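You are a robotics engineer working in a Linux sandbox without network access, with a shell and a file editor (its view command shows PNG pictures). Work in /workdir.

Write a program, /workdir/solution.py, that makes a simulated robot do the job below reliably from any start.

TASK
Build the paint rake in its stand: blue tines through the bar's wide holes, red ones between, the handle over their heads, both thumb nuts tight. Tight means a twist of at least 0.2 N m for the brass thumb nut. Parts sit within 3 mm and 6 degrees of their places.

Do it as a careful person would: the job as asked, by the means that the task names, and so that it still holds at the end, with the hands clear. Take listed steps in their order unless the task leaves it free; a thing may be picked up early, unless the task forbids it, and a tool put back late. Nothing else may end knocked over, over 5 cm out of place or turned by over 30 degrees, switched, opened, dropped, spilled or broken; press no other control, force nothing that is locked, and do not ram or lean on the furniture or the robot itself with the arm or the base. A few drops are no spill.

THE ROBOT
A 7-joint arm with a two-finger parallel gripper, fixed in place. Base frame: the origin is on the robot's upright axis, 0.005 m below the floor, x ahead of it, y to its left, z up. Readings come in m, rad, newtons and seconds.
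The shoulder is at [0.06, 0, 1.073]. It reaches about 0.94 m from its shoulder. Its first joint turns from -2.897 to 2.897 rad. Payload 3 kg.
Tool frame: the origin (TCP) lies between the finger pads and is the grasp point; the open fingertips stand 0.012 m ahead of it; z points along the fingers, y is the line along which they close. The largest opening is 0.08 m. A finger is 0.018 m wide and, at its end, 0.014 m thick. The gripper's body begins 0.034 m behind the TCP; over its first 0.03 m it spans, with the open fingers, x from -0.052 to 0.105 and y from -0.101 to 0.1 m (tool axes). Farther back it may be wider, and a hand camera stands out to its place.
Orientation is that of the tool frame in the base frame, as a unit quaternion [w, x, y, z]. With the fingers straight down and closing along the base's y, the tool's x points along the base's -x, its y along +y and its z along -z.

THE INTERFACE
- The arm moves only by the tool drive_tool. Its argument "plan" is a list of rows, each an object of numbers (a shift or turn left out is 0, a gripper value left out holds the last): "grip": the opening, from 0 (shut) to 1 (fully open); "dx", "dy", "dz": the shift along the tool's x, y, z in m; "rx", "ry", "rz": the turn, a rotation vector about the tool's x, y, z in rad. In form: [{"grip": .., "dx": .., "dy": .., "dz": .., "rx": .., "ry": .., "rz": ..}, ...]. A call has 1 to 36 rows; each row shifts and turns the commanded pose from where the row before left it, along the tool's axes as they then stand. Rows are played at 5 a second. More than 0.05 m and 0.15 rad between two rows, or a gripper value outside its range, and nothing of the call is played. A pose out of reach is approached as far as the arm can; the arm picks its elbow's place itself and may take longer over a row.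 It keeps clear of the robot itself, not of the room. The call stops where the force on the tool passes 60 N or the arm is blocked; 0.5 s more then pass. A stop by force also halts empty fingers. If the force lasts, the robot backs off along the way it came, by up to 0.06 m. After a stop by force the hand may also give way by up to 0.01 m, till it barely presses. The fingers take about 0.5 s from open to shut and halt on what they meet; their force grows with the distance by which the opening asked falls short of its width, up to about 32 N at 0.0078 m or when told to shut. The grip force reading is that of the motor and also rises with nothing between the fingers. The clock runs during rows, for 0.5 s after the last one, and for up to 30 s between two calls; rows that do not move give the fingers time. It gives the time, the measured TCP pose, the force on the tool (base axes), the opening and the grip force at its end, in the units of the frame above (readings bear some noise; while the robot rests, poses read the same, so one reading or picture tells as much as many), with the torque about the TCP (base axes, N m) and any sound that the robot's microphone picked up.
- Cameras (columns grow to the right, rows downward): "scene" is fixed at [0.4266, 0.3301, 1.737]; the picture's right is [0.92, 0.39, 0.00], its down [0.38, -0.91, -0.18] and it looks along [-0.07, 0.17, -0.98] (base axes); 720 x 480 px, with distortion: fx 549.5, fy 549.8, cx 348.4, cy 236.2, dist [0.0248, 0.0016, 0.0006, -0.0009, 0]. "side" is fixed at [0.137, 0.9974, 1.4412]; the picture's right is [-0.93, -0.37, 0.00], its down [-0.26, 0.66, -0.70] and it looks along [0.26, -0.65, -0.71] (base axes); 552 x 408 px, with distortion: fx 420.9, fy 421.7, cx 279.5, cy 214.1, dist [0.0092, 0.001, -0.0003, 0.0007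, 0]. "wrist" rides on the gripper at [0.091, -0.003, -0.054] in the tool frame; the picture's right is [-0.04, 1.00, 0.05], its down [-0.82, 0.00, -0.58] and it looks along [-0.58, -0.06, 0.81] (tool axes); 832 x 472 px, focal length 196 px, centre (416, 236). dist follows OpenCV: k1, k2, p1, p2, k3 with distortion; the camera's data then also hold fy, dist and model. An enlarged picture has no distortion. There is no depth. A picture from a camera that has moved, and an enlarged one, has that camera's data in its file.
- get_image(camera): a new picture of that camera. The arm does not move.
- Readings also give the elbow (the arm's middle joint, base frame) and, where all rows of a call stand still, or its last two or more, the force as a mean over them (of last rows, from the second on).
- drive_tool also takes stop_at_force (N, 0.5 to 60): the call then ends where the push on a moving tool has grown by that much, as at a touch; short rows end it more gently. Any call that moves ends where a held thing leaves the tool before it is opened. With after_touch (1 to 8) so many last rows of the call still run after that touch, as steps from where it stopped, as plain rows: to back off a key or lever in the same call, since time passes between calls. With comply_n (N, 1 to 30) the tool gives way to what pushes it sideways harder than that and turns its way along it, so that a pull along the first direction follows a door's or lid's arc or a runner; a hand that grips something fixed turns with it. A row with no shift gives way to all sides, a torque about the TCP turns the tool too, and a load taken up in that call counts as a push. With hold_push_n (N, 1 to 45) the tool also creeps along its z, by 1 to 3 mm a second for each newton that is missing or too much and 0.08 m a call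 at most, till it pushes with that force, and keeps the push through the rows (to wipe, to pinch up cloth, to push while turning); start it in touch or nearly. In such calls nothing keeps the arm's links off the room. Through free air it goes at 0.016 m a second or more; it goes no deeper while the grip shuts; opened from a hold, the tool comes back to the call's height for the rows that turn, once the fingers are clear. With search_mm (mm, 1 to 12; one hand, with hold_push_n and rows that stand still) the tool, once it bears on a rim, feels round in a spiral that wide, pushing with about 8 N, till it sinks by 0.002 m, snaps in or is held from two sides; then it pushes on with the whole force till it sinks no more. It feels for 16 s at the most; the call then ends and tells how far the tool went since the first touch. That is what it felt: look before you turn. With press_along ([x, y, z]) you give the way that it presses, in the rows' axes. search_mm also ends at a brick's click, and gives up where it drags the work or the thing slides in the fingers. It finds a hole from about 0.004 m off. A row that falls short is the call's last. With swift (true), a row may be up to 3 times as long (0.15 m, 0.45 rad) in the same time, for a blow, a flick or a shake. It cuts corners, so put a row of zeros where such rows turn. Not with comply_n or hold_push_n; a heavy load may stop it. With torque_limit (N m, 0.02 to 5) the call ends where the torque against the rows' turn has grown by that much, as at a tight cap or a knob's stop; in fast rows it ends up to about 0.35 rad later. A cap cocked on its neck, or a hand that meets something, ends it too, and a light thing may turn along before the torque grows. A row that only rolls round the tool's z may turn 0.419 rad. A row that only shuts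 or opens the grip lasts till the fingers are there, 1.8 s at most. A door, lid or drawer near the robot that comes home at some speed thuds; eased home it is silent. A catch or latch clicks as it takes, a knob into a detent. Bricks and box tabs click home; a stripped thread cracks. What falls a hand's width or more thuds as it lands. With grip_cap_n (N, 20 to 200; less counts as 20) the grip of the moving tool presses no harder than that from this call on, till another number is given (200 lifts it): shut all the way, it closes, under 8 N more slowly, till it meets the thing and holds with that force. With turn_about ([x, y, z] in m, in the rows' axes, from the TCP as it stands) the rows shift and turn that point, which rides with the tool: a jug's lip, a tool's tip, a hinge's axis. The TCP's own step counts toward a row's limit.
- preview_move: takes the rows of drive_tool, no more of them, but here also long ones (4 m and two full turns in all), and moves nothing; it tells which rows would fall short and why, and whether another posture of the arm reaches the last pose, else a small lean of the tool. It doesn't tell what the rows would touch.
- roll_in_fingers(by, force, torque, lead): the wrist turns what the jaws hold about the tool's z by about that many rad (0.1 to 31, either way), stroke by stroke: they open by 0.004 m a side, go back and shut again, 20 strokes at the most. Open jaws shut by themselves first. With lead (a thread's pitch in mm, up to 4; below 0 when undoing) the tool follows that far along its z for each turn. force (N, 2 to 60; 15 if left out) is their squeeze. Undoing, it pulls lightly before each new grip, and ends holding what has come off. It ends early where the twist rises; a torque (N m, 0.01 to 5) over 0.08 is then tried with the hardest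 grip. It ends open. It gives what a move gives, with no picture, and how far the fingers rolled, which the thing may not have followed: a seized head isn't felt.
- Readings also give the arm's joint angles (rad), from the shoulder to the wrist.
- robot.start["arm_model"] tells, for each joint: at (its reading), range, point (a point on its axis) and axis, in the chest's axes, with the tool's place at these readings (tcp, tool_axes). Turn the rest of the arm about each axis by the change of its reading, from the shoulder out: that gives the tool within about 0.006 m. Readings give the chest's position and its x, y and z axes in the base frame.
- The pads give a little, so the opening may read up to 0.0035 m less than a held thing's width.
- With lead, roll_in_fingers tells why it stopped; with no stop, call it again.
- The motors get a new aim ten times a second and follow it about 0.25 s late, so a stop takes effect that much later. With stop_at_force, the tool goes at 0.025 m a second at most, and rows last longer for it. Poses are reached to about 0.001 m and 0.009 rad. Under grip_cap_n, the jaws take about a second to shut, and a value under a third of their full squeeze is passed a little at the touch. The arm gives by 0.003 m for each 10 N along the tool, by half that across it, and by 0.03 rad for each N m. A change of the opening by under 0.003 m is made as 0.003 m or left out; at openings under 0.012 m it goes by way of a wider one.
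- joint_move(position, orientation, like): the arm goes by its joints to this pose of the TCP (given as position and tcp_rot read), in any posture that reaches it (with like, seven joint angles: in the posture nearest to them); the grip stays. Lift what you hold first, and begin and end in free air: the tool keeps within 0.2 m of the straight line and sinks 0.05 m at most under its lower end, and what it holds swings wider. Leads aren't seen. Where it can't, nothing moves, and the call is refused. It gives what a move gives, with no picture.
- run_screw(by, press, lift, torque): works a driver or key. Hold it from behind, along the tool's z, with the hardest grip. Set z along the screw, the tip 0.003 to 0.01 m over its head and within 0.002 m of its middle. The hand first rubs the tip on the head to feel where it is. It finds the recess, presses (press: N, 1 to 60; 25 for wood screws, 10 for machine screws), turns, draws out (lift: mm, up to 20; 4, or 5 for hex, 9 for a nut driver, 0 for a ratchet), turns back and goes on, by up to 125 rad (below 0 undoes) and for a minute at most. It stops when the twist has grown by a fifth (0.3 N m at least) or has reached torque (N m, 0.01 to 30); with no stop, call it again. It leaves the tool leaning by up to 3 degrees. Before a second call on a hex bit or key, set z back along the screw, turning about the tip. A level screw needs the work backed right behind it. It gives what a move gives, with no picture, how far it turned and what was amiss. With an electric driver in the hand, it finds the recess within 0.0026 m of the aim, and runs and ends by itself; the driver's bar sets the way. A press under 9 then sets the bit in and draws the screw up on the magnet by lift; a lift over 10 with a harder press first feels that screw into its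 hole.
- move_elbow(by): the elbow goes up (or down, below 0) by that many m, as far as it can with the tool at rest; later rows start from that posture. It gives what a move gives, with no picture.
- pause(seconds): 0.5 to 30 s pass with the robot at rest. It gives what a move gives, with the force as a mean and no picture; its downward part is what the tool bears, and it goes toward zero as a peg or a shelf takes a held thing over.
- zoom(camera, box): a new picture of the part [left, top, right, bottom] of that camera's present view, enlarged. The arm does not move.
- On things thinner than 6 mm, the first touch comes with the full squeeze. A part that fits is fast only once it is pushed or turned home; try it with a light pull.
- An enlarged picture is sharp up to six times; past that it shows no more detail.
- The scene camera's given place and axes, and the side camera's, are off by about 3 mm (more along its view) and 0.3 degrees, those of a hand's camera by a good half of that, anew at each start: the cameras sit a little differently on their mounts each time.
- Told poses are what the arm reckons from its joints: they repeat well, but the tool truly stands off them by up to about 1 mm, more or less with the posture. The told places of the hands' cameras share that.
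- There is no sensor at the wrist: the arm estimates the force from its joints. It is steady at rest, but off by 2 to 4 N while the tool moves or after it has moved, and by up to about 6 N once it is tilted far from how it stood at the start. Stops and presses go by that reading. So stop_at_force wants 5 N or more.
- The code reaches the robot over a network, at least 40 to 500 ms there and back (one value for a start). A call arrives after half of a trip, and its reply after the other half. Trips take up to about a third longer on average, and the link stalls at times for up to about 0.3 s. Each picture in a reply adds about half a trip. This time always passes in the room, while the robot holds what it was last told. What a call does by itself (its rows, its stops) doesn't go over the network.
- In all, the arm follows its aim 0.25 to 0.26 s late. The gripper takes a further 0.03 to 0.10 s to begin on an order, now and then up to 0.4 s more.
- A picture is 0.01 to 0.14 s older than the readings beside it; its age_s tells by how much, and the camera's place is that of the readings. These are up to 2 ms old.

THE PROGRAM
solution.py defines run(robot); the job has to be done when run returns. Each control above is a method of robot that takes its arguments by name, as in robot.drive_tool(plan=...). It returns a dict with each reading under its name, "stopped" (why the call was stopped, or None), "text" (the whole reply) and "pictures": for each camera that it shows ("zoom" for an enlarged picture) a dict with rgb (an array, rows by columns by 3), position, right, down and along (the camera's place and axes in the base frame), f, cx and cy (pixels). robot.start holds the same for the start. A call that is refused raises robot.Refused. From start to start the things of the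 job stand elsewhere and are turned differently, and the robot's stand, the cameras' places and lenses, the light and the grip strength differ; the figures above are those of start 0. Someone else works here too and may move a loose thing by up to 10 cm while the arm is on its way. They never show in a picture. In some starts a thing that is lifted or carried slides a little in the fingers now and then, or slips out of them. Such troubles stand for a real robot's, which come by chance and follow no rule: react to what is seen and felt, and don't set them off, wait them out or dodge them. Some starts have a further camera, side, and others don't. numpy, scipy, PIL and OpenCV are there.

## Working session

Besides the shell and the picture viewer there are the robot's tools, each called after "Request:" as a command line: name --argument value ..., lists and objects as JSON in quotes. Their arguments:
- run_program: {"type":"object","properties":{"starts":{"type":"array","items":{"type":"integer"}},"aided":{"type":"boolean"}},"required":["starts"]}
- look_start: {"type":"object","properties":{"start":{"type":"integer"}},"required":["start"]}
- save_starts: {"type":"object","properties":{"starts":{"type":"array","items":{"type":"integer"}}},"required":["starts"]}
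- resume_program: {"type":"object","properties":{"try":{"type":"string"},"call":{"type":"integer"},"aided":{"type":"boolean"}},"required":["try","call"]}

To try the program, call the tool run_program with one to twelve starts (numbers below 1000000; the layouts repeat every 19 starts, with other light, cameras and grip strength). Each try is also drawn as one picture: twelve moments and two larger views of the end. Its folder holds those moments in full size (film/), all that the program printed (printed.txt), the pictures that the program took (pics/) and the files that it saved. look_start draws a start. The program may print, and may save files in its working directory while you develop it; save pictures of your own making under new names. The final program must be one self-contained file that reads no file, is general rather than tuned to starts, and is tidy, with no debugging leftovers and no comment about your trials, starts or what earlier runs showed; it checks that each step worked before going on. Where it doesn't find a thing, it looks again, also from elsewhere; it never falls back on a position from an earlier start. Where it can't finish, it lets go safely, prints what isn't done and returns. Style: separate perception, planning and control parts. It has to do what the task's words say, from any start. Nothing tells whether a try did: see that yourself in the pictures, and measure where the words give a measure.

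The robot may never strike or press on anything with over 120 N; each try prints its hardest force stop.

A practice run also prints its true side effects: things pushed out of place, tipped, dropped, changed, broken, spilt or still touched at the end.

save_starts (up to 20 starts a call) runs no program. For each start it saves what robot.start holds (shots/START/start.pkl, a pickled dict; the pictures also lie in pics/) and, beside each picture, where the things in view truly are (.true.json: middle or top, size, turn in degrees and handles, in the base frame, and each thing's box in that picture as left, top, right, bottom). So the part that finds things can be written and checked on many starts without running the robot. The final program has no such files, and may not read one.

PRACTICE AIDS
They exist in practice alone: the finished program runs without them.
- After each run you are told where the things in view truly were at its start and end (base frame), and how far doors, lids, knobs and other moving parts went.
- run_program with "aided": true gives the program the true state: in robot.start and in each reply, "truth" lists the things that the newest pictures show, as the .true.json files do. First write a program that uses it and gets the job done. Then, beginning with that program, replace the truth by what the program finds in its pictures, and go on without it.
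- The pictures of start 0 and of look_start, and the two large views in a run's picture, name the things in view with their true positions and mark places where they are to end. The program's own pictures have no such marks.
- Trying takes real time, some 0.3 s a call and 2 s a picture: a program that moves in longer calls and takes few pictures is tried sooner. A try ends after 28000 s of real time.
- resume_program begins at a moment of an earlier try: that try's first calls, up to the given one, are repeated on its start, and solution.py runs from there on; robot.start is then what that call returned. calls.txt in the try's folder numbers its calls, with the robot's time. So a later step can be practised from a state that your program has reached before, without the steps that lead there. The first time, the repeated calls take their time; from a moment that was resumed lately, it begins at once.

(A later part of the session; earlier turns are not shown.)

View /workdir/v/m1.png

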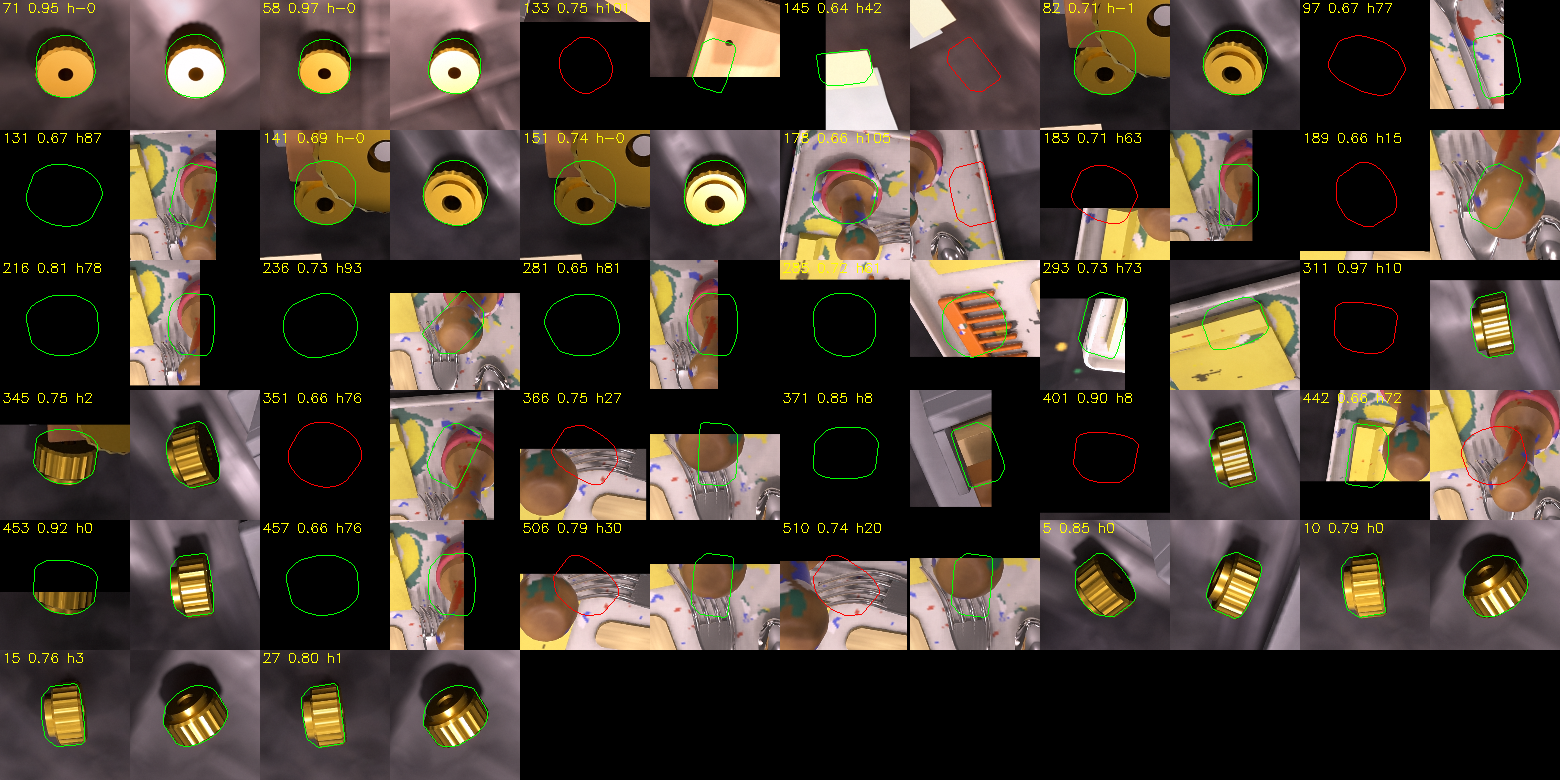

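```bash
cd /workdir && ls src dev && cat src/45_measure*
```

```text
dev:
ba.py
base.py
chaos.py
clut.py
col.py
det.py
e1.py
e2.py
e3.py
ed.py
geo.py
hand.py
nut.py
reach.py
resume_extra.py
src_v1
src_v2
src_v3
src_v4
src_v5
tip.py
tools.py
tracer.py
undef.py
x1.py

src:
10_geometry.py
20_shapes.py
30_fit.py
40_detect.py
45_measure.py
50_planning.py
60_control.py
65_bench.py
70_job.py
# =============================================================================
# Perception: measuring
# =============================================================================

LYING = freedom(5, 5, 1, yaw=0.05)
RESTING = freedom(3, 3, 3, 0.05, 0.05, 0.05)
HELD = {"bar": freedom(5, 0.5, 5, 0.01, 0.1, 0.01), "handle": freedom(5, 0.5, 5, 0.01, 0.1, 0.01),
        "nut": freedom(0.3, 0.3, 3, 0.01, 0.1), "red": freedom(0.3, 0.3, 3, 0.03, 0.05),
        "blue": freedom(0.3, 0.3, 3, 0.03, 0.05)}


def sliding(part):
    """The freedom of a part to slide and turn a little on a level, whichever way up it lies."""
    upward = np.abs(part.pose.R[2])
    return freedom(*0.2 + 3 * np.sqrt(1 - np.minimum(upward, 1) ** 2), *0.03 * upward)


def best_fit(views, guesses, free, reach, others=()):
    return max((fit(views, guess, free, reach, others) for guess in guesses), key=lambda part: part.support)


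def upturned(nut):
    return nut.placed(nut.pose @ Pose(turn(Y * np.pi), Z * NUT_TOP * nut.scale[2]))


def tumbled_part(views, kind, rough, table):
    """A part that lies any way up and at any height, from two views, the first of which showed it roughly."""
    guesses = [along_sight(views[0], rough, factor) for factor in np.linspace(0.91, 1.09, 7)]
    part = best_fit(views, guesses + detect_dropped(views[1], kind, table, rough.scale), TUMBLED, 3)
    if kind != "nut":
        return part
    # The knurls give false edges, and the two faces are much alike.
    shifts = [0 * Z] + [4 * side * axis for axis, side in product((X, Y, Z), (1, -1))]
    return best_fit(views, [nut.placed(nut.pose.shifted(shift))
                            for nut, shift in product((part, upturned(part)), shifts)], TUMBLED, 2)


def head_in_bar(view, bar, x, highest):
    """The head of the tine in a hole of the bar, standing up to `highest` above its seat, or None."""
    for rise in range(0, highest + 1, 4):
        head = fit([view], bar.carrying("head", (x, 0, BAR_TOP + rise)), freedom(0.7, 0.7, 2), 3, [bar])
        trace('  head', view, head, bar.local(head.pose.p) - (x, 0, BAR_TOP))
        if head.support > 0.5 and head_colour(view, head, bar) == tine_colour(x):
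            return head
    return None


def tine_in_block(views, block, seat, expected):
    """The colour of the tine in a seat of the block, or None.  Where none is expected, its outline has to fit too."""
    for view in views:
        head = fit([view], block.carrying("head", seat), freedom(1, 1, 0.5), 2)
        if head_colour(view, head) and (expected or head.support > 0.65):
            return head_colour(view, head)
    return None


def sight_bar(view, level, scale, slack, *guesses):
    """Bars in a view whose height and size are known only roughly."""
    guesses = [*guesses, *(fit([view], guess, freedom(15, 15, yaw=0.05, width=0.05), 12) for guess in guesses)]
    return confirmed(view, "bar", patch_guesses(view, "bar", level, scale, (1 - slack, 1 + slack)) + guesses, 0.1)


def triangulate(first, second):
    """The bar at its true height and size, from two (view, bar) pairs that assumed a height."""
    eyes = [view.camera.p for view, _ in (first, second)]
    rays = [bar.at(Z * BAR_TOP) - view.camera.p for view, bar in (first, second)]
    sizes = [240 * bar.scale[0] for _, bar in (first, second)]
    system = np.vstack([np.column_stack([rays[0], -rays[1]]), [sizes[0], -sizes[1]]])
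    gap = np.append(eyes[1] - eyes[0], 0)
    factors = np.linalg.lstsq(system, gap, rcond=None)[0]
    if length(gap) < 80 or length(system @ factors - gap) > 20:
        return None
    bar = second[1]
    return Part(bar.shape, Pose(bar.pose.R, eyes[1] + factors[1] * (bar.pose.p - eyes[1])),
                factors[1] * bar.scale)


def held_part(view, kind, grip, scale):
    """The part in the fingers.  It may have slid or swung since it was seen at `grip`."""
    def after(slip):
        slide, sink, swing = slip
        tool = view.hand.pose.nudged((slide, 0, sink, 0, swing, 0))
        return fit([view], Part(SHAPES[kind], tool @ grip, scale), HELD[kind], 3)

    best = after((0, 0, 0))
    slides = (0, -6, 6) if kind in PLATES else (0, -3, 3)
    for swing, sink, slide in product((0, -0.08, 0.08, -0.18, 0.18, -0.3, 0.3), (0, 4, 8), slides):
        if best.support > 0.72:
            break
        best = max(best, after((slide, sink, swing)), key=lambda part: part.support)
    return best


def peak_twist(moments, idle):
    """The most twist that noisy readings vouch for.  It rises and falls as the pads slip over the knurls."""
    highest = np.sort(moments)[::-1] - np.mean(idle)
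    return max(np.mean(highest[:count]) - doubt for count, doubt in zip(range(1, len(highest) + 1), (0.12, 0.06, 0.03)))


def sustained(moments, idle):
    """Whether a firm twist has lasted so long that more than the nut may be turning."""
    return len(moments) >= 4 and min(moments[-4:]) - np.mean(idle) > 0.22


def raised_points(views, table):
    """Points of whatever stands on the table, from three views a little apart."""
    first, *others = views
    rows, columns = first.rgb.shape[:2]
    pixels = np.stack(np.meshgrid(np.arange(columns), np.arange(rows)), -1)
    anchors = np.float32(list(product((0.3 * columns, 0.7 * columns), (0.1 * rows, 0.5 * rows))))
    heights = np.arange(-30, 180, 5)
    images = [cv2.GaussianBlur(np.sqrt(view.rgb + 4), (0, 0), 0.7) for view in views]
    images = [image - cv2.blur(image, (15, 15)) for image in images]
    costs = np.zeros((len(heights), rows, columns), np.float32)
    for cost, height in zip(costs, heights):
        for view, image in zip(others, images[1:]):
            seen_at = np.float32(view.project(first.on_level(anchors, table + height)))
            warp = cv2.getPerspectiveTransform(seen_at, anchors)
            cost += cv2.blur(np.abs(cv2.warpPerspective(image, warp, (columns, rows)) - images[0]).sum(-1), (7, 7))
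    best = heights[costs.argmin(0)]
    rival = np.where(np.abs(heights[:, None, None] - best) > 20, costs, np.inf).min(0)
    sure = (best > 25) & (best < 150) & (rival > 1.6 * costs.min(0) + 0.1)
    sure = cv2.erode(sure.astype(np.uint8), np.ones((3, 3))) > 0
    points = first.on_level(pixels[sure], table + best[sure][:, None])
    points = 4 * np.unique(np.round(points[first.shows(points)] / 4), axis=0)
    return points[KDTree(points).query_ball_point(points, 12, return_length=True) >= 12]
```

```bash
cd /workdir && cat src/65_bench*
```

```text
# =============================================================================
# Control: looking for things
# =============================================================================

class Bench:
    """Knows where things were last seen, and takes the camera there to look again."""

    def __init__(self, robot):
        self.robot = robot
        self.table = robot.pose.p[2] - 300
        self.scale = np.ones(3)
        self.middle = robot.pose.at_height(self.table).p
        self.seen = {}              # the things on the table, by kind
        self.bar = None             # once it is in the stand
        self.stand = None           # as last seen under the bar
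        self.fitted = []            # (kind, seat) of what sits on the bar
        self.load = None            # the kind of part in the fingers
        self.grip = None            # its pose in the tool's frame
        self.stock = {}             # the colour of the tine in each seat of the block
        self.clutter = np.zeros((0, 3))
        self.spots = []             # places known to be on the table

    def held(self, tool=None):
        """The part in the fingers, with the tool where it is or at another pose."""
        return Part(SHAPES[self.load], (tool or self.robot.pose) @ self.grip, self.scale)

    def level(self, *goals):
        """The height at which the hand and its load clear the work, turned as now or as at the goals."""
        hangs = [FINGERTIP]
        for tool in (self.robot.aim, *goals):
            hangs.append(tool.p[2] - tool(CAMERA.corners())[:, 2].min())
            hangs.append(tool.p[2] - self.held(tool).foot if self.load else 0)
        near = self.clutter[np.linalg.norm((self.clutter - self.middle)[:, :2], axis=1) < 250]
        rake_top = self.table + (SEAT + BAR_TOP + HEAD_TOP + GRIP_TOP) * self.scale[2]
        return near[:, 2].max(initial=rake_top) + max(hangs) + 5

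    def go(self, goal, opening=None):
        self.robot.travel(goal, self.level(goal), opening)

    def look(self, points=None, margin=12):
        """A view past the part in the fingers."""
        view = self.robot.look(points, margin)
        return replace(view, load=self.held(view.hand.pose) if self.load else None)

    def rake(self, *kinds):
        """What sits on the bar, or those of it that are of some kinds."""
        return [self.bar.carrying(kind, seat) for kind, seat in self.fitted if kind in kinds or not kinds]

    def things(self):
        things = list(chain(*self.seen.values()))
        things += [block.carrying("head", seat) for block in self.seen.get("block", ())
                   for seat in BLOCK_SEATS if self.stock.get(seat, True)]
        return things + ([self.bar, self.bar.carrying("stand", -Z * SEAT)] + self.rake() if self.bar else [])

    def neighbours(self, part):
        return [thing for thing in self.things() if length(thing.pose.p - part.pose.p) > 8]

    def obstacles(self, target=None):
        """Points of everything on the table, or of all that the hand could meet on its way to a target."""
        if target is None:
            return np.vstack([self.clutter] + [thing.hull() for thing in self.things()])
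        points = np.vstack([self.clutter] + [thing.hull() for thing in self.neighbours(target)])
        return points[points[:, 2] > target.foot + 2]

    def note(self, kind, part):
        """Keeps in mind where a part has been seen, put or lost."""
        others = [nut for nut in self.seen["nut"] if length(nut.middle - part.middle) > 20] if kind == "nut" else []
        self.seen[kind] = [part] + others

    def take(self, kind, part):
        """Keeps in mind that a part has been picked up, and that its place is free."""
        self.load, self.grip = kind, settled_grip(self.robot.pose, part)
        self.seen[kind] = self.seen.get(kind, [])[1:]
        if kind in PLATES and part.foot < self.table + 3 and part.pose.tilt < 0.05:
            self.spots += [spot + share * (self.middle - spot) for share in (0, 0.15, 0.3)
                           for spot in part.at([(x, 0, 0) for x in range(-105, 106, 35)])]

    def vantage(self, points, facing, height, ahead):
        """The pose from which the camera sees some points, at a height that clears the work."""
        target = np.append(points[:, :2].mean(0), points[:, 2].min())
        return viewpoint(target, facing, max(height, self.level(tool_at(target, facing)) - target[2]), ahead)

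    def look_at(self, points, facing, height, ahead=0.25, margin=12):
        """Takes the camera above some points and returns a view of them."""
        self.go(self.vantage(points, facing, height, ahead), None if self.load else WIDEST)
        return self.look(points, margin)

    def hidden_share(self, part, eye):
        return np.mean(np.any([thing.hides(part.hull(), eye) for thing in self.neighbours(part)], axis=0))

    def look_closely(self, part, facings, ahead):
        """A close view of a part, from the first of some facings at which other things don't hide it."""
        def drawback(index):
            eye = (self.vantage(part.corners(), facings[index], 165, ahead) @ self.robot.mount).p
            return 0.03 * index + np.mean([self.hidden_share(part, eye + 15 * heading(yaw)) for yaw in all_round(90)])

        return self.look_at(part.corners(), facings[min(range(len(facings)), key=drawback)], 165, ahead, 30)

    def sweep(self, height):
        """Wide views of both cameras, with the hand at several places above the work."""
        facing = bearing(self.middle)
        for aside, back in ((0, 0), (-250, 0), (250, 0), (0, 200), (-400, 200), (400, 200)):
            target = self.middle + aside * heading(facing + np.pi / 2) - back * heading(facing)
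            if length((target - SHOULDER)[:2]) > 350:
                self.robot.travel(viewpoint(target, bearing(target), height), self.table + height)
                yield self.look()
                yield self.robot.look_from_above()

    def find_bar(self, overview):
        """The bar at its true height and size, from two views of it."""
        for view in chain([overview], self.sweep(300)):
            for rough in sight_bar(view, self.table, self.scale, 0.35)[:1]:
                self.robot.move(viewpoint(rough.pose.p, facing_across(rough), 300), opening=WIDEST)
                closer = self.robot.look()
                for again in sight_bar(closer, self.table, self.scale, 0.35):
                    bar = triangulate((view, rough), (closer, again))
                    trace('bar', closer, bar)
                    if bar:
                        return bar
        raise Failure("the bar was not found")

    def survey(self):
        """Measures the table's height, the kit's size and the camera's mount, and maps the bench."""
        robot = self.robot
        robot.mount_error = np.zeros(6)
        overview = robot.look_from_above()
        bar, sightings = self.find_bar(overview), []
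        for pose in calibration_poses(bar):
            robot.move(pose)
            view = robot.look(bar.corners(), 25)
            for found in sight_bar(view, bar.pose.p[2], bar.scale, 0.15, bar)[:1]:
                found = fit([view], found, freedom(3, 3, 3, 0.01, 0.01, 0.02, 0.02, 0.1), 3)
                bar = turned_towards(found, bar.pose.yaw)
                sightings.append((view, bar))
                trace('  sighting', view, bar)
        require(len(sightings) >= 5, "the bar was lost from sight")
        robot.mount_error, bar = calibrate(sightings)
        trace('calibrated', robot.mount_error[:3], robot.mount_error[3:] * 1000, bar, bar.scale * 100)
        require(bar.support > 0.6, "the views of the bar disagree")
        self.table, self.scale, self.middle = bar.pose.p[2], bar.scale, bar.pose.p
        self.clutter = np.zeros((0, 3))
        self.seen = {kind: detect(overview, kind, self.middle, self.scale)[:count]
                     for kind, count in (("stand", 1), ("handle", 1), ("block", 1), ("nut", 2))}
        self.seen["bar"] = [bar]
        trace('survey', overview, *chain(*self.seen.values()))
        stand = self.locate("stand")
        self.middle = stand.pose.p
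        self.map_clutter(viewpoint(self.middle, facing_across(stand), 270, 0))

    def map_clutter(self, pose):
        views = []
        for shift in ((0, 0, 0), (0, 35, 0), (35, 0, 0)):
            self.robot.move(pose @ Pose(p=np.array(shift, float)))
            views.append(self.robot.look())
            trace('  scan', views[-1])
        points = raised_points(views, self.table)
        self.clutter = points[KDTree(self.obstacles()[:, :2]).query(points[:, :2])[0] > 20]
        trace('clutter', len(points), len(self.clutter))

    def candidates(self, view, kind):
        """Loose parts of a kind in a view, the likeliest first."""
        standing = detect(view, kind, self.robot.pose.at_height(self.table).p, self.scale)
        dropped = [replace(part, support=part.support - 0.1)
                   for part in detect_dropped(view, kind, self.table, self.scale)]
        parts = []
        for part in sorted(standing + dropped, key=lambda part: -part.support):
            in_range = length(part.middle - self.middle) < 650 and length((part.middle - SHOULDER)[:2]) > 280
            if in_range and not any(in_line(view, part, other) for other in parts + self.rake(kind)):
                parts.append(part)
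        trace('  candidates', kind, view, *parts)
        return parts

    def inspect(self, kind, guess, facing):
        """Looks closely at the place where a part was seen.  Returns the part, or None."""
        view = self.look_closely(guess, either_side(facing, 0, 0.7, 1.4, 2.1, 2.8), 0.6 if kind == "nut" else 0.25)
        found = confirmed(view, kind, [guess, upturned(guess)] if kind == "nut" else [guess])
        if not found or found[0].support < (0.8 if kind in TUMBLES else 0.7):
            found = self.candidates(view, kind) or found
        trace('inspect', kind, view, *(found or [None, guess]))
        if not found:
            return None
        views, part = [view], found[0]
        if part.pose.tilt > 0.001 or abs(part.foot - self.table) > 3 or kind == "nut" and part.support < 0.88:
            turns = (2.6,) if kind in PLATES else (1.2, 1.8, 2.4)
            views.append(self.look_closely(part, either_side(facing_and_lean(self.robot.aim)[0], *turns), 0.5))
            part = tumbled_part(views, kind, part, self.table)
            trace('  two views', view, part, part.foot - self.table)
            trace('  two views', views[1], part)
            if part.support < 0.65 or part.foot < self.table - 5:
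                return None
            part = part.standing_on(self.table) if part.foot < self.table + 2.5 else part
            if part.pose.tilt > (0.12 if kind == "nut" else 0.02):
                return part
        return fit(views, part.placed(upright(part.pose.p, part.pose.yaw)), LYING, 2)

    def search(self, point):
        """Views of the table round a point, from all sides."""
        for turned in (0, np.pi, np.pi / 2, -np.pi / 2):
            yield self.look_at(circle(np.append(point[:2], self.table), 190)[0], bearing(point) + turned, 240, 0.4)

    def guesses(self, kind):
        """Where a part may be: where it was last seen, near there, or anywhere on the bench."""
        views, tried = self.sweep(270), []
        if self.seen.get(kind):
            last = self.seen[kind].pop(0)
            yield last
            views = chain(self.search(last.pose.p), views)
        for view in views:
            fresh = [part for part in self.candidates(view, kind)
                     if sum(length(part.middle - place) < 15 for place in tried) < 2][:3]
            tried += [part.middle for part in fresh]
            yield from fresh

    def locate(self, kind, facing=None):
        """A loose part of this kind, freshly measured."""
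        for guess in self.guesses(kind):
            usual = bearing(guess.pose.p) if kind in ("nut", *SHAFT_RADII) else facing_across(guess)
            part = self.inspect(kind, guess, usual if facing is None else facing)
            if part:
                self.note(kind, part)
                self.clutter = self.clutter[KDTree(part.hull()[:, :2]).query(self.clutter[:, :2])[0] > 20]
                return part
        raise Failure(f"the {kind}{' tine' * (kind in SHAFT_RADII)} was not found")

    def last_look(self, kind, part):
        """The part under the open fingers, or None if it is not as thought.  One that is hidden is taken on trust."""
        view, neighbours = self.look(part.corners()), self.neighbours(part)
        if self.hidden_share(part, view.camera.p) > (0.8 if kind in PLATES else 0.2):
            return part
        seen = fit([view], part, sliding(part), 3, neighbours)
        trace('  last look', view, seen, seen.pose.p - part.pose.p)
        if kind == "nut" and fit([view], upturned(part), RESTING, 3, neighbours).support > seen.support + 0.12:
            return None
        return seen if seen.support > 0.5 and (kind not in SHAFT_RADII or head_colour(view, seen) == kind) else None

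    def take_stock(self):
        """Sees, from two places, which tines stand in the block."""
        block = self.locate("block", self.bar.pose.yaw)
        steep = self.look(block.corners())
        slanting = self.look_at(block.corners(), self.bar.pose.yaw, 165, 0.6)
        self.stock = {seat: tine_in_block([slanting, steep], block, seat, expected=self.stock.get(seat, True))
                      for seat in BLOCK_SEATS}
        trace('stock', slanting, block, list(self.stock.values()))

    def track_bar(self, view, *others):
        """Follows the bar in the stand.  Tells whether the view shows it where it was."""
        bar = fit([view], self.bar, freedom(2, 2, 0.5, yaw=0.02), 2.5, self.rake() + list(others))
        trace('  track bar', view, bar, self.bar.pose.inverse()(bar.pose.p))
        if bar.support > 0.5:
            self.bar = bar
        return bar.support > 0.5

    def inspect_rake(self):
        """A view of the whole rake, which is looked for if the stand has been moved."""
        for _ in range(2):
            stand = self.bar.carrying("stand", -Z * SEAT)
            view = self.look_at(np.vstack([stand.corners(), self.bar.corners()]), facing_across(stand), 160, 0.27)
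            self.stand = fit([view], stand, LYING, 4, [self.bar] + self.rake())
            trace('  track stand', view, self.stand)
            if self.stand.support > 0.35 and self.track_bar(view, self.stand):
                return view
            self.seen["loaded stand"] = [self.bar.carrying("loaded stand", -Z * SEAT)]
            stand = turned_towards(self.locate("loaded stand"), self.bar.pose.yaw)
            self.bar, self.seen["loaded stand"] = stand.carrying("bar", Z * SEAT), []
        raise Failure("the bar is not in the stand")
```

```bash
cd /workdir && cat src/70_job*
```

```text
# =============================================================================
# Control: the job
# =============================================================================

ATTEMPTS = 8
TWIST_ASKED, TWIST_AIMED = 0.2, 0.33    # N m
THREAD_LEAD = 1.0 / (2 * np.pi)         # mm for each radian


class Job:
    def __init__(self, robot):
        self.robot = robot
        self.bench = Bench(robot)
        self.blocked = []       # grasps that the fingers did not get down to
        self.again = False      # whether the present step has gone wrong before

    def steps(self):
        return ([("finding the parts", self.bench.survey), ("the bar in the stand", self.seat_bar)]
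                + [(f"tine {number} ({tine_colour(x)})", partial(self.set_tine, x))
                   for number, x in enumerate(HOLE_XS[::-1], 1)]
                + [("the handle", self.lay_handle),
                   ("the first nut", partial(self.start_nut, STUD_XS[0], 1.8)),
                   ("the second nut", partial(self.start_nut, STUD_XS[1], 0.7)),
                   ("tightening the nuts", self.tighten_nuts), ("the last check", self.centre_rake)])

    def work(self, steps):
        """Does the steps in order.  Returns those that are not done."""
        for index, (name, step) in enumerate(steps):
            self.blocked = []
            trace('STEP', name, self)
            for attempt in range(ATTEMPTS):
                self.again = attempt > 0
                try:
                    step()
                    break
                except Exception as trouble:
                    print(f"{name}: {trouble}")
                    trace('TROUBLE', name, trouble)
                    with suppress(self.robot.api.Refused):
                        self.back_off()
                    trace('AGAIN', name, self)
            else:
                return steps[index:]
        return []

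    def back_off(self):
        """Draws the hand up out of the work, and notes where a part was lost."""
        robot, bench = self.robot, self.bench
        robot.play([robot.aim] * 6)
        if bench.load and not robot.holds:
            lost = bench.held()
            bench.note(bench.load, lost.placed(upright(lost.pose.p, lost.pose.yaw)).standing_on(bench.table))
            bench.load = None
        elif robot.holds and not bench.load:
            self.release()
        robot.play(path(robot.aim, robot.aim.at_height(max(bench.level(), robot.aim.p[2])), 15))
        if robot.contorted:
            robot.straighten(bench.level() + 200)

    def withdraw(self):
        """Puts down what the hand still holds and takes it well clear of the work."""
        robot, bench = self.robot, self.bench
        try:
            if bench.load:
                self.set_down()
        except Exception:
            robot.feel(robot.aim.at_height(bench.table), stride=4)
            self.release()
        robot.play(path(robot.aim, robot.aim.at_height(max(bench.table + 260, robot.aim.p[2])), 25))

    # ---- handling ----------------------------------------------------------

    def pick(self, kind, part, options):
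        """Takes a part by the best of some grasps, after a last look at it."""
        robot, bench = self.robot, self.bench
        obstacles = bench.obstacles(part)
        grasp, opening = best_option(unlike(options, self.blocked), obstacles)
        hemmed_in = len(self.blocked) >= (1 if clearance(grasp, opening, obstacles) < 0 else 3)
        too_far = stretch(grasp) > FULL_REACH + 2 or forearm_clearance(grasp, obstacles) < 2
        if too_far or hemmed_in and part.foot < bench.table + 15:
            self.rake_out(part)
            raise Failure("the part could not be grasped where it lay and has been drawn aside")
        self.blocked.append(grasp)
        bench.go(grasp.shifted(Z * 28), opening)
        seen = bench.last_look(kind, part)
        if seen is None:
            self.blocked.pop()
            raise Failure("the part does not lie as it was seen")
        if kind in PLATES:
            grasp = seen.pose @ part.pose.inverse() @ grasp
        else:
            grasp = grasp.shifted((seen.middle - part.middle) * [1, 1, 0])
        above = grasp.shifted(Z * 18)
        reached = robot.play(path(robot.aim, above, 4) + path(above, grasp, 4), stop_at_force=8)
        require(reached or robot.pose.p[2] < grasp.p[2] + (8 if kind in PLATES else 2), "the fingers' way is blocked")
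        robot.set_jaws(0)
        width = {"bar": BAR_WIDTH, "handle": GRIP_WIDTH, "nut": 2 * NUT_RADIUS}.get(kind, 2 * HEAD_RADIUS)
        if not robot.holds or part.pose.tilt < 0.5 and abs(robot.opening - width * bench.scale[1]) > 3:
            robot.set_jaws(opening)
            raise Failure("the fingers missed the part")
        self.blocked = []
        bench.take(kind, seen)

    def rake_out(self, part):
        """Draws a part to a better place under one fingertip."""
        robot, bench = self.robot, self.bench
        touch, shift = raking_plan(part, bench.spots, bench.obstacles(part))
        require(forearm_clearance(touch, bench.obstacles(part)) > -5, "the forearm has no room to reach the part")
        bench.go(within_reach(touch.shifted(Z * 25), FULL_REACH), WIDEST)
        robot.feel(touch.shifted(-Z), stride=3, force=10)
        require(robot.pose.p[2] < touch.p[2] + 4, "something is in the hand's way")
        robot.drag(shift, 9)
        robot.rise(25)
        self.blocked = []

    def release(self):
        self.robot.set_jaws(self.robot.opening + 12)
        self.bench.load = None

    def look_at_load(self, points=None):
        """Measures how the part sits in the fingers.  Returns the view, which holds some points too."""
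        robot, bench = self.robot, self.bench
        require(robot.holds, "the part slipped out of the fingers")
        view = robot.look(None if points is None else np.vstack([bench.held().corners(), points]))
        part = held_part(view, bench.load, bench.grip, bench.scale)
        trace('  in hand', view, part, bench.grip.p, (view.hand.pose.inverse() @ part.pose).p, np.degrees(turn_vector((view.hand.pose.inverse() @ part.pose).R @ FINGERS_DOWN)))
        if part.support > 0.45:
            bench.grip = view.hand.pose.inverse() @ part.pose
        return replace(view, load=bench.held(view.hand.pose))

    def lower_load(self, attitude):
        """Lowers what the hand holds on to a free place of the table, well within reach."""
        robot, bench = self.robot, self.bench
        require(bench.spots, "no free place is known")
        options = parking_options(bench.held(Pose()), attitude, robot.opening + 12, bench.spots, bench.obstacles())
        facing = facing_and_lean(robot.aim)[0]
        goal, _ = best_option([(tool, opening, drawback + abs(facing_and_lean(tool)[0] - facing))
                               for tool, opening, drawback in options], bench.obstacles())
        bench.go(goal.shifted(Z * 14))
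        robot.feel(goal.shifted(-Z * 1.5), stride=2)
        require(robot.holds, "the part slipped out of the fingers")
        bench.note(bench.load, bench.held().standing_on(bench.table))

    def set_down(self, pitch=None):
        """Puts down what the hand holds, with the tool pitched as now or as told."""
        robot = self.robot
        pitch = np.arcsin(robot.aim.R[2, 0]) if pitch is None else pitch
        self.lower_load(turn(Y * np.clip(pitch, LEAST_PITCH, MOST_PITCH)))
        self.release()
        robot.play([robot.aim] * 4)
        robot.rise(30, stride=10)

    def tip_over(self):
        """Leans a long part on its edge and pushes it over, towards upright."""
        robot, bench = self.robot, self.bench
        self.lower_load(turn(X * np.copysign(MOST_LEAN, -bench.grip.R[1, 2])))
        robot.grip, bench.load = robot.opening + 7, None
        robot.play(path(robot.aim, robot.aim.shifted(Z - 28 * unit(robot.aim.R[:, 2] * [1, 1, 0])), 2))
        robot.rise(50, stride=10)

    def fetch_long_part(self, kind):
        """Takes the bar or the handle, after righting it if it has rolled over."""
        for _ in range(4):
            part = self.bench.locate(kind)
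            if not quarter_turns(part):
                self.pick(kind, part, bar_grasps(part) if kind == "bar" else handle_grasps(part))
                return
            self.pick(kind, part, edge_grasps(kind, part))
            self.tip_over()
        raise Failure(f"the {kind} cannot be set upright")

    def place_long_part(self, kind, find_seat, headroom):
        """Fetches the bar or the handle and brings it down on its seat.  Returns the seat."""
        robot, bench = self.robot, self.bench
        seat, offsets = find_seat(), probing_offsets(1.3)
        if not bench.load:
            self.fetch_long_part(kind)
        for count, offset in enumerate(offsets[:3] + offsets[:1] + offsets[3:9]):
            seat = find_seat() if count == 3 else seat
            seat = turned_towards(seat, facing_along(seat))
            above = (seat.pose @ bench.grip.inverse()).shifted(Z * (headroom + 30))
            robot.travel(above, bench.level(above) if self.again or count == 3 else above.p[2])
            self.look_at_load()
            goal = seat.pose @ Pose(p=offset) @ bench.grip.inverse()
            robot.settle(goal.shifted(Z * (headroom + 3)), bench.grip([(-110, 0, 0), (110, 0, 0)]), 0.45)
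            touched = not robot.feel(goal.shifted(-Z * 5), stride=1.5)
            trace('  down', robot.pose.p - goal.p, touched)
            self.look_at_load()
            gaps = (bench.held().corners() - seat.corners())[:, 2]
            if gaps.max() < 3.5 and (touched or gaps.min() > -3.5):
                return seat
            require(touched, "the stand is no longer where it was")
            robot.move(robot.aim.at_height(goal.p[2] + headroom + 15), stride=10)
        raise Failure("the part does not go down on its seat")

    # ---- the bar -----------------------------------------------------------

    def seat_bar(self):
        robot, bench = self.robot, self.bench
        if bench.bar:
            bench.note("stand", bench.bar.carrying("stand", -Z * SEAT).standing_on(bench.table))
            bench.seen["bar"], bench.bar = [bench.bar], None
        seat = self.place_long_part("bar", lambda: bench.locate("stand").carrying("bar", Z * SEAT),
                                    (STAND_TOP - SEAT) * bench.scale[2])
        pull = pull_needed(seat.at([(x, 0, NUT_SEAT + FINGERTIP) for x in STUD_XS]))
        if pull.any():
            robot.pull(pull, 40)
        seat = bench.held()
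        self.release()
        bench.bar, bench.seen["stand"] = seat.placed(upright(seat.pose.p, seat.pose.yaw)), []
        bar = fit([bench.inspect_rake()], bench.bar, RESTING, 3)
        trace('bar seated', bar, bar.pose.p[2] - bench.table - SEAT * bench.scale[2])
        require(np.abs(bar.at([(x, 0, -SEAT) for x in STUD_XS])[:, 2] - bench.table).max() < 3.5,
                "the bar lies on the stand's rim")

    # ---- the tines ---------------------------------------------------------

    def draw_tine(self, colour):
        """Draws a tine out of the block, which is first pulled nearer if it is out of reach."""
        robot, bench = self.robot, self.bench
        heads = {seat: bench.seen["block"][0].carrying("head", seat) for seat in BLOCK_SEATS if bench.stock[seat]}
        seats = sorted(heads, key=lambda seat: length(heads[seat].pose.p - SHOULDER))
        pull = pull_needed([head.pose.p + Z * FINGERTIP for head in heads.values()])
        if pull.any():
            self.pick(bench.stock[seats[0]], heads[seats[0]], makeshift_grasps(heads[seats[0]]))
            robot.pull(pull, 25)
            self.release()
            raise Failure("the block was out of reach and has been drawn nearer")
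        seat = next(seat for seat in seats if bench.stock[seat] == colour)
        self.pick(colour, heads[seat], upright_grasps(heads[seat], 24, bench.bar.pose.yaw))
        bench.stock[seat] = None
        bench.grip = Pose(FINGERS_DOWN, bench.grip.p * Z)
        robot.rise(SHAFT * bench.scale[2] + 8)

    def gather_tine(self, colour):
        """Picks up a tine that has fallen, so that the leaning hand can hold it upright."""
        bench = self.bench
        for reluctance in (50, 200, 400, 400):
            tine = bench.locate(colour)
            self.pick(colour, tine, fallen_tine_grasps(tine, reluctance))
            if abs(righting_pitch(bench.grip)) < 0.9 and length(bench.grip(Z * HEAD_TOP / 2)) < 14:
                return
            self.set_down()
        raise Failure("the fallen tine cannot be taken by its head")

    def fetch_tine(self, x):
        bench, colour = self.bench, tine_colour(x)
        if self.again or colour not in bench.stock.values():
            bench.take_stock()
        left = list(bench.stock.values()).count(colour)
        wanted = sum(tine_colour(hole) == colour for hole in HOLE_XS if hole <= x)
        if not left or left < wanted and bench.seen.get(colour):
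            self.gather_tine(colour)
        else:
            self.draw_tine(colour)

    def insert_tine(self, x):
        """Feels the tine into its hole: all the way, or half way if the hand has to lean."""
        robot, bench = self.robot, self.bench
        shaft, yaw = Z * SHAFT * bench.scale[2], bench.bar.pose.yaw
        leaning = abs(righting_pitch(bench.grip)) > 0.35
        end = shaft / 2 if leaning else -Z * 1.5

        def seated(facing):
            return upright(bench.bar.at((x, 0, BAR_TOP)), facing) @ bench.grip.inverse()

        if leaning:
            options = [(seated(facing).shifted(end), 30, 0) for facing in all_round(10)]
            yaw = (best_option(options, bench.obstacles())[0] @ bench.grip).yaw
        bench.go(seated(yaw).shifted(shaft + Z * 12))
        for offset in [np.zeros(3)] + probing_offsets(2.0):
            view = self.look_at_load(bench.bar.at([(x - 35, y, BAR_TOP) for y in (-20, 20)]))
            require(leaning or bench.track_bar(view), "the stand is no longer where it was")
            goal = seated(yaw)
            robot.settle(goal.shifted(shaft + Z * 2 + offset), bench.grip([-shaft]), 0.5)
            robot.feel(goal.shifted(shaft - Z * 10 + offset))
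            if robot.pose.p[2] < (goal.p + shaft)[2] - 5:
                robot.feel(goal.shifted(shaft - Z * 14 + leaning * offset), stride=2, force=12)
                robot.feel(goal.shifted(end + leaning * offset), stride=3, force=12)
                trace('  tine down', robot.pose.p - goal.p)
                if leaning or robot.pose.p[2] < goal.p[2] + 15:
                    return
            robot.move(robot.aim.at_height((goal.p + shaft)[2] + 12), stride=10)
        raise Failure("the tine does not go into its hole")

    def press_home(self, x):
        """Presses down a tine that stands high in this hole.  Tells whether one sits there afterwards."""
        robot, bench = self.robot, self.bench
        for _ in range(3):
            head = head_in_bar(bench.inspect_rake(), bench.bar, x, SHAFT - 8)
            seat = bench.bar.at((x, 0, BAR_TOP))
            if head is None or head.pose.p[2] < seat[2] + 2:
                return head is not None
            touching = tool_at(head.at(Z * HEAD_TOP) + Z * FINGERTIP, bench.bar.pose.yaw)
            bench.go(touching.shifted(Z * 10), 0)
            robot.feel(touching.shifted(seat - head.pose.p - Z * 2), stride=2, force=12)
        raise Failure("the tine sticks in its hole")

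    def set_tine(self, x):
        robot, bench = self.robot, self.bench
        if bench.load:
            bench.inspect_rake()
        if bench.load or not (self.again and self.press_home(x)):
            if not bench.load:
                self.fetch_tine(x)
            self.insert_tine(x)
            self.release()
            robot.rise(30)
            seat = bench.bar.carrying("head", (x, 0, BAR_TOP))
            head = head_in_bar(robot.look(seat.corners(), 25), bench.bar, x, 0)
            require(head and head.support > 0.7 and head.pose.p[2] < seat.pose.p[2] + 1.5 or self.press_home(x),
                    "the tine is not in its hole")
        bench.seen[tine_colour(x)] = []
        bench.fitted.append(("head", (x, 0, BAR_TOP)))

    # ---- the handle --------------------------------------------------------

    def find_handle_seat(self):
        self.bench.inspect_rake()
        return self.bench.bar.carrying("handle", HANDLE_SEAT)

    def handle_is_on(self):
        bench = self.bench
        view, seat = bench.inspect_rake(), bench.bar.carrying("handle", HANDLE_SEAT)
        handle = fit([view], seat, RESTING, 3, [bench.bar] + bench.rake("nut"))
        trace('handle seated', view, handle, seat.pose.inverse()(handle.pose.p))
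        holes = [(x, 0, PLATE_TOP) for x in STUD_XS]
        return handle.support > 0.5 and np.abs(handle.at(holes) - seat.at(holes)).max() < 3

    def lay_handle(self):
        bench = self.bench
        if ("handle", HANDLE_SEAT) in bench.fitted:
            bench.note("handle", bench.bar.carrying(*bench.fitted.pop()))
        self.place_long_part("handle", self.find_handle_seat, (STUD_TOP - HANDLE_SEAT[2]) * bench.scale[2])
        self.release()
        bench.fitted.append(("handle", HANDLE_SEAT))
        require(self.handle_is_on(), "the handle does not lie on the tines' heads")

    # ---- the nuts ----------------------------------------------------------

    def round_nut(self, gap):
        """The opening that leaves a gap on each side of a nut."""
        return 2 * (NUT_RADIUS * self.bench.scale[0] + gap)

    def fetch_nut(self):
        """Takes a nut upright, after bringing it nearer or turning it collar down if need be."""
        bench, opening = self.bench, self.round_nut(7)
        for reluctance in range(50, 301, 50):
            nut = bench.locate("nut")
            if nut.pose.tilt > 0.1:
                options = righting_grasps(nut, opening) + makeshift_grasps(nut, (0,), reluctance)
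            else:
                options = upright_grasps(nut, opening, facing_across(bench.bar))
                options += makeshift_grasps(nut, (0, -10, 10, -20, 20), reluctance)
            self.pick("nut", nut, options)
            if abs(righting_pitch(bench.grip)) < 0.05 and abs(bench.grip.R[1, 2]) < 0.1:
                bench.grip = Pose(FINGERS_DOWN, bench.grip.p * Z)
                return
            self.set_down(righting_pitch(bench.grip))
        raise Failure("the nut cannot be taken upright")

    def slip_on_nut(self, x):
        """Lowers the nut over its stud until it meets the thread, and gives it a first turn."""
        robot, bench = self.robot, self.bench
        stud, views = bench.bar.carrying("stud", (x, 0, 0)), []
        least, most = self.arc_round(bench.bar.carrying("nut", (x, 0, NUT_SEAT)))
        facing = np.clip(facing_across(bench.bar) + 0.6, min(least + 1.5, most), most)
        for yaw in (max(facing - 1.2, least), facing):
            bench.go(upright(stud.at(Z * STUD_TOP) + Z * 22, yaw) @ bench.grip.inverse())
            views.append(self.look_at_load(stud.corners()))
        found = fit(views, stud, freedom(2, 2, 1), 2.5)
        trace('  stud', views[0], found, found.pose.p - stud.pose.p)
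        trace('  stud', views[1], found)
        require(found.support > 0.4, "the stand is no longer where it was")
        for offset in probing_offsets(1.1):
            goal = upright(found.at(Z * STUD_TOP) + offset, facing) @ bench.grip.inverse()
            robot.settle(goal.shifted(Z * 3), bench.grip([(0, 0, 0)]), 0.35)
            robot.feel(goal.shifted(-Z * 17))
            trace('  nut down', robot.pose.p - goal.p)
            if robot.holds and robot.pose.p[2] < goal.p[2] - 5:
                bench.bar = bench.bar.placed(bench.bar.pose.shifted((found.pose.p - stud.pose.p) * [1, 1, 0]))
                nut, bench.load = bench.held(), None
                robot.run_on(min(1.5, facing - least), self.round_nut(4), 0.2)
                return self.nut_on_stud(nut.placed(upright(nut.pose.p, 0)), (0, -4, 4))
            robot.move(goal.shifted(Z * 8))
            self.look_at_load(stud.corners())
        raise Failure("the nut does not go over its stud")

    def arc_round(self, nut):
        return free_arc(nut.pose.p + Z * NUT_GRASP, self.round_nut(4), self.bench.obstacles(nut))

    def nut_on_stud(self, guess, rises=(0, -3, 3)):
        """The nut on a stud as the camera sees it from where it is, or None."""
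        guesses = [guess.placed(guess.pose.shifted(Z * rise)) for rise in rises]
        view = self.robot.look(np.vstack([nut.corners() for nut in guesses]), 15)
        nut = best_fit([view], guesses, freedom(1.5, 1.5, 3), 3)
        trace('  nut on stud', view, nut, 'gap', self.bench.bar.pose.inverse()(nut.pose.p)[2] - NUT_SEAT * nut.scale[2], view.hand.pose.inverse()(nut.pose.p))
        return nut if nut.support > 0.65 and is_brass(view, nut) else None

    def reach_nut(self, x):
        """Lowers the open fingers round the nut on a stud.  Returns the nut, or None if there is none."""
        bench = self.bench
        bench.inspect_rake()
        seat = bench.bar.carrying("nut", (x, 0, NUT_SEAT))
        facing = np.clip(facing_across(bench.bar) + 1.0, *self.arc_round(seat))
        bench.go(tool_at(seat.pose.p + Z * 42, facing), self.round_nut(4))
        nut = self.nut_on_stud(seat, (0, 3, 6, 9))
        if nut:
            require(self.robot.feel(tool_at(nut.pose.p + Z * NUT_GRASP, facing), stride=4, force=9),
                    "something is in the fingers' way")
        return nut

    def swing_back(self, nut, angle):
        """Turns the open fingers back round a nut for a stroke.  Returns the turn that there is room for."""
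        least, most = self.arc_round(nut)
        facing = np.clip(facing_and_lean(self.robot.aim)[0], min(least + angle, most), most)
        self.robot.swing_to(tool_at(nut.pose.p + Z * NUT_GRASP, facing))
        return min(angle, facing - least)

    def run_down(self, x, nut, slack):
        """Runs the nut between the open fingers down to `slack` above the handle."""
        for _ in range(5):
            require(nut, "the nut is not on its stud")
            goal = self.bench.bar.at((x, 0, NUT_SEAT))[2] + slack
            if nut.pose.p[2] < goal + 0.3:
                return
            goal = max(goal, nut.pose.p[2] - 2.9)
            for _ in range(12):
                if nut.pose.p[2] > goal + 0.1:
                    angle = self.swing_back(nut, (nut.pose.p[2] - goal) / THREAD_LEAD)
                    turned = self.robot.run_on(angle, self.round_nut(4))
                    nut = nut.placed(nut.pose.shifted(-Z * THREAD_LEAD * turned))
            nut = self.nut_on_stud(nut)
        raise Failure("the nut does not run down its thread")

    def start_nut(self, x, slack):
        """Screws a nut on loosely: one tight nut alone would lever the handle up."""
        bench, nut = self.bench, None
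        if bench.load:
            bench.inspect_rake()
        elif self.again:
            nut = self.reach_nut(x)
        if not (nut or bench.load):
            self.fetch_nut()
        self.run_down(x, nut or self.slip_on_nut(x), slack)
        bench.fitted.append(("nut", (x, 0, NUT_SEAT)))

    def tighten_nut(self, x):
        """Turns a nut until it resists firmly or the pads slip on it.  Returns the twist reached."""
        nut, twists, idle, turned = self.reach_nut(x), [0.0], [self.robot.moment], 0
        while turned < 14 and max(twists) < TWIST_AIMED and sum(twist > TWIST_ASKED for twist in twists) < 2:
            require(nut, "a nut is not on its stud")
            angle = self.swing_back(nut, 1.9 if twists[-1] > TWIST_ASKED else 2.9)
            twists.append(self.robot.wind(angle, self.round_nut(4), TWIST_AIMED + 0.03, idle))
            nut, turned = self.nut_on_stud(nut), turned + max(angle, 1)
        trace('tightened', x, np.array(twists), nut)
        return max(twists)

    def tighten_nuts(self):
        """Tightens the nuts in turn, twice over, since each may settle the handle under the other."""
        if not self.again:
            self.run_down(STUD_XS[0], self.reach_nut(STUD_XS[0]), 0.7)
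        twists = [self.tighten_nut(x) for x in STUD_XS * (1 if self.again else 2)]
        require(min(twists[-2:]) > TWIST_ASKED, "a nut does not get tight")
        print("The nuts held twists of {:.2f} and {:.2f} N m.".format(*twists[-2:]))

    def centre_rake(self):
        """Checks the finished rake, and shifts it back if the twisting has pushed it aside in the stand."""
        robot, bench = self.robot, self.bench
        for _ in range(3):
            require(self.handle_is_on(), "the handle does not lie on the tines' heads")
            offset = (bench.stand.pose.p - bench.bar.pose.p) * [1, 1, 0]
            trace('off centre', offset)
            if length(offset) < 1.2:
                return
            handle = bench.bar.carrying("handle", HANDLE_SEAT)
            grasp, opening = best_option(handle_grasps(handle), bench.obstacles(handle))
            bench.go(grasp.shifted(Z * 28), opening)
            robot.feel(grasp, stride=4)
            robot.set_jaws(0)
            robot.feel(grasp.shifted(offset), stride=0.3, force=15)
            self.release()
        require(length(offset) < 3, "the rake sits askew in the stand")


def run(robot):
    job = Job(Robot(robot))
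    left = job.work(job.steps())
    job.withdraw()
    print("Not done: " + ", ".join(name for name, _ in left) if left else "The rake is built and both nuts are tight.")
```

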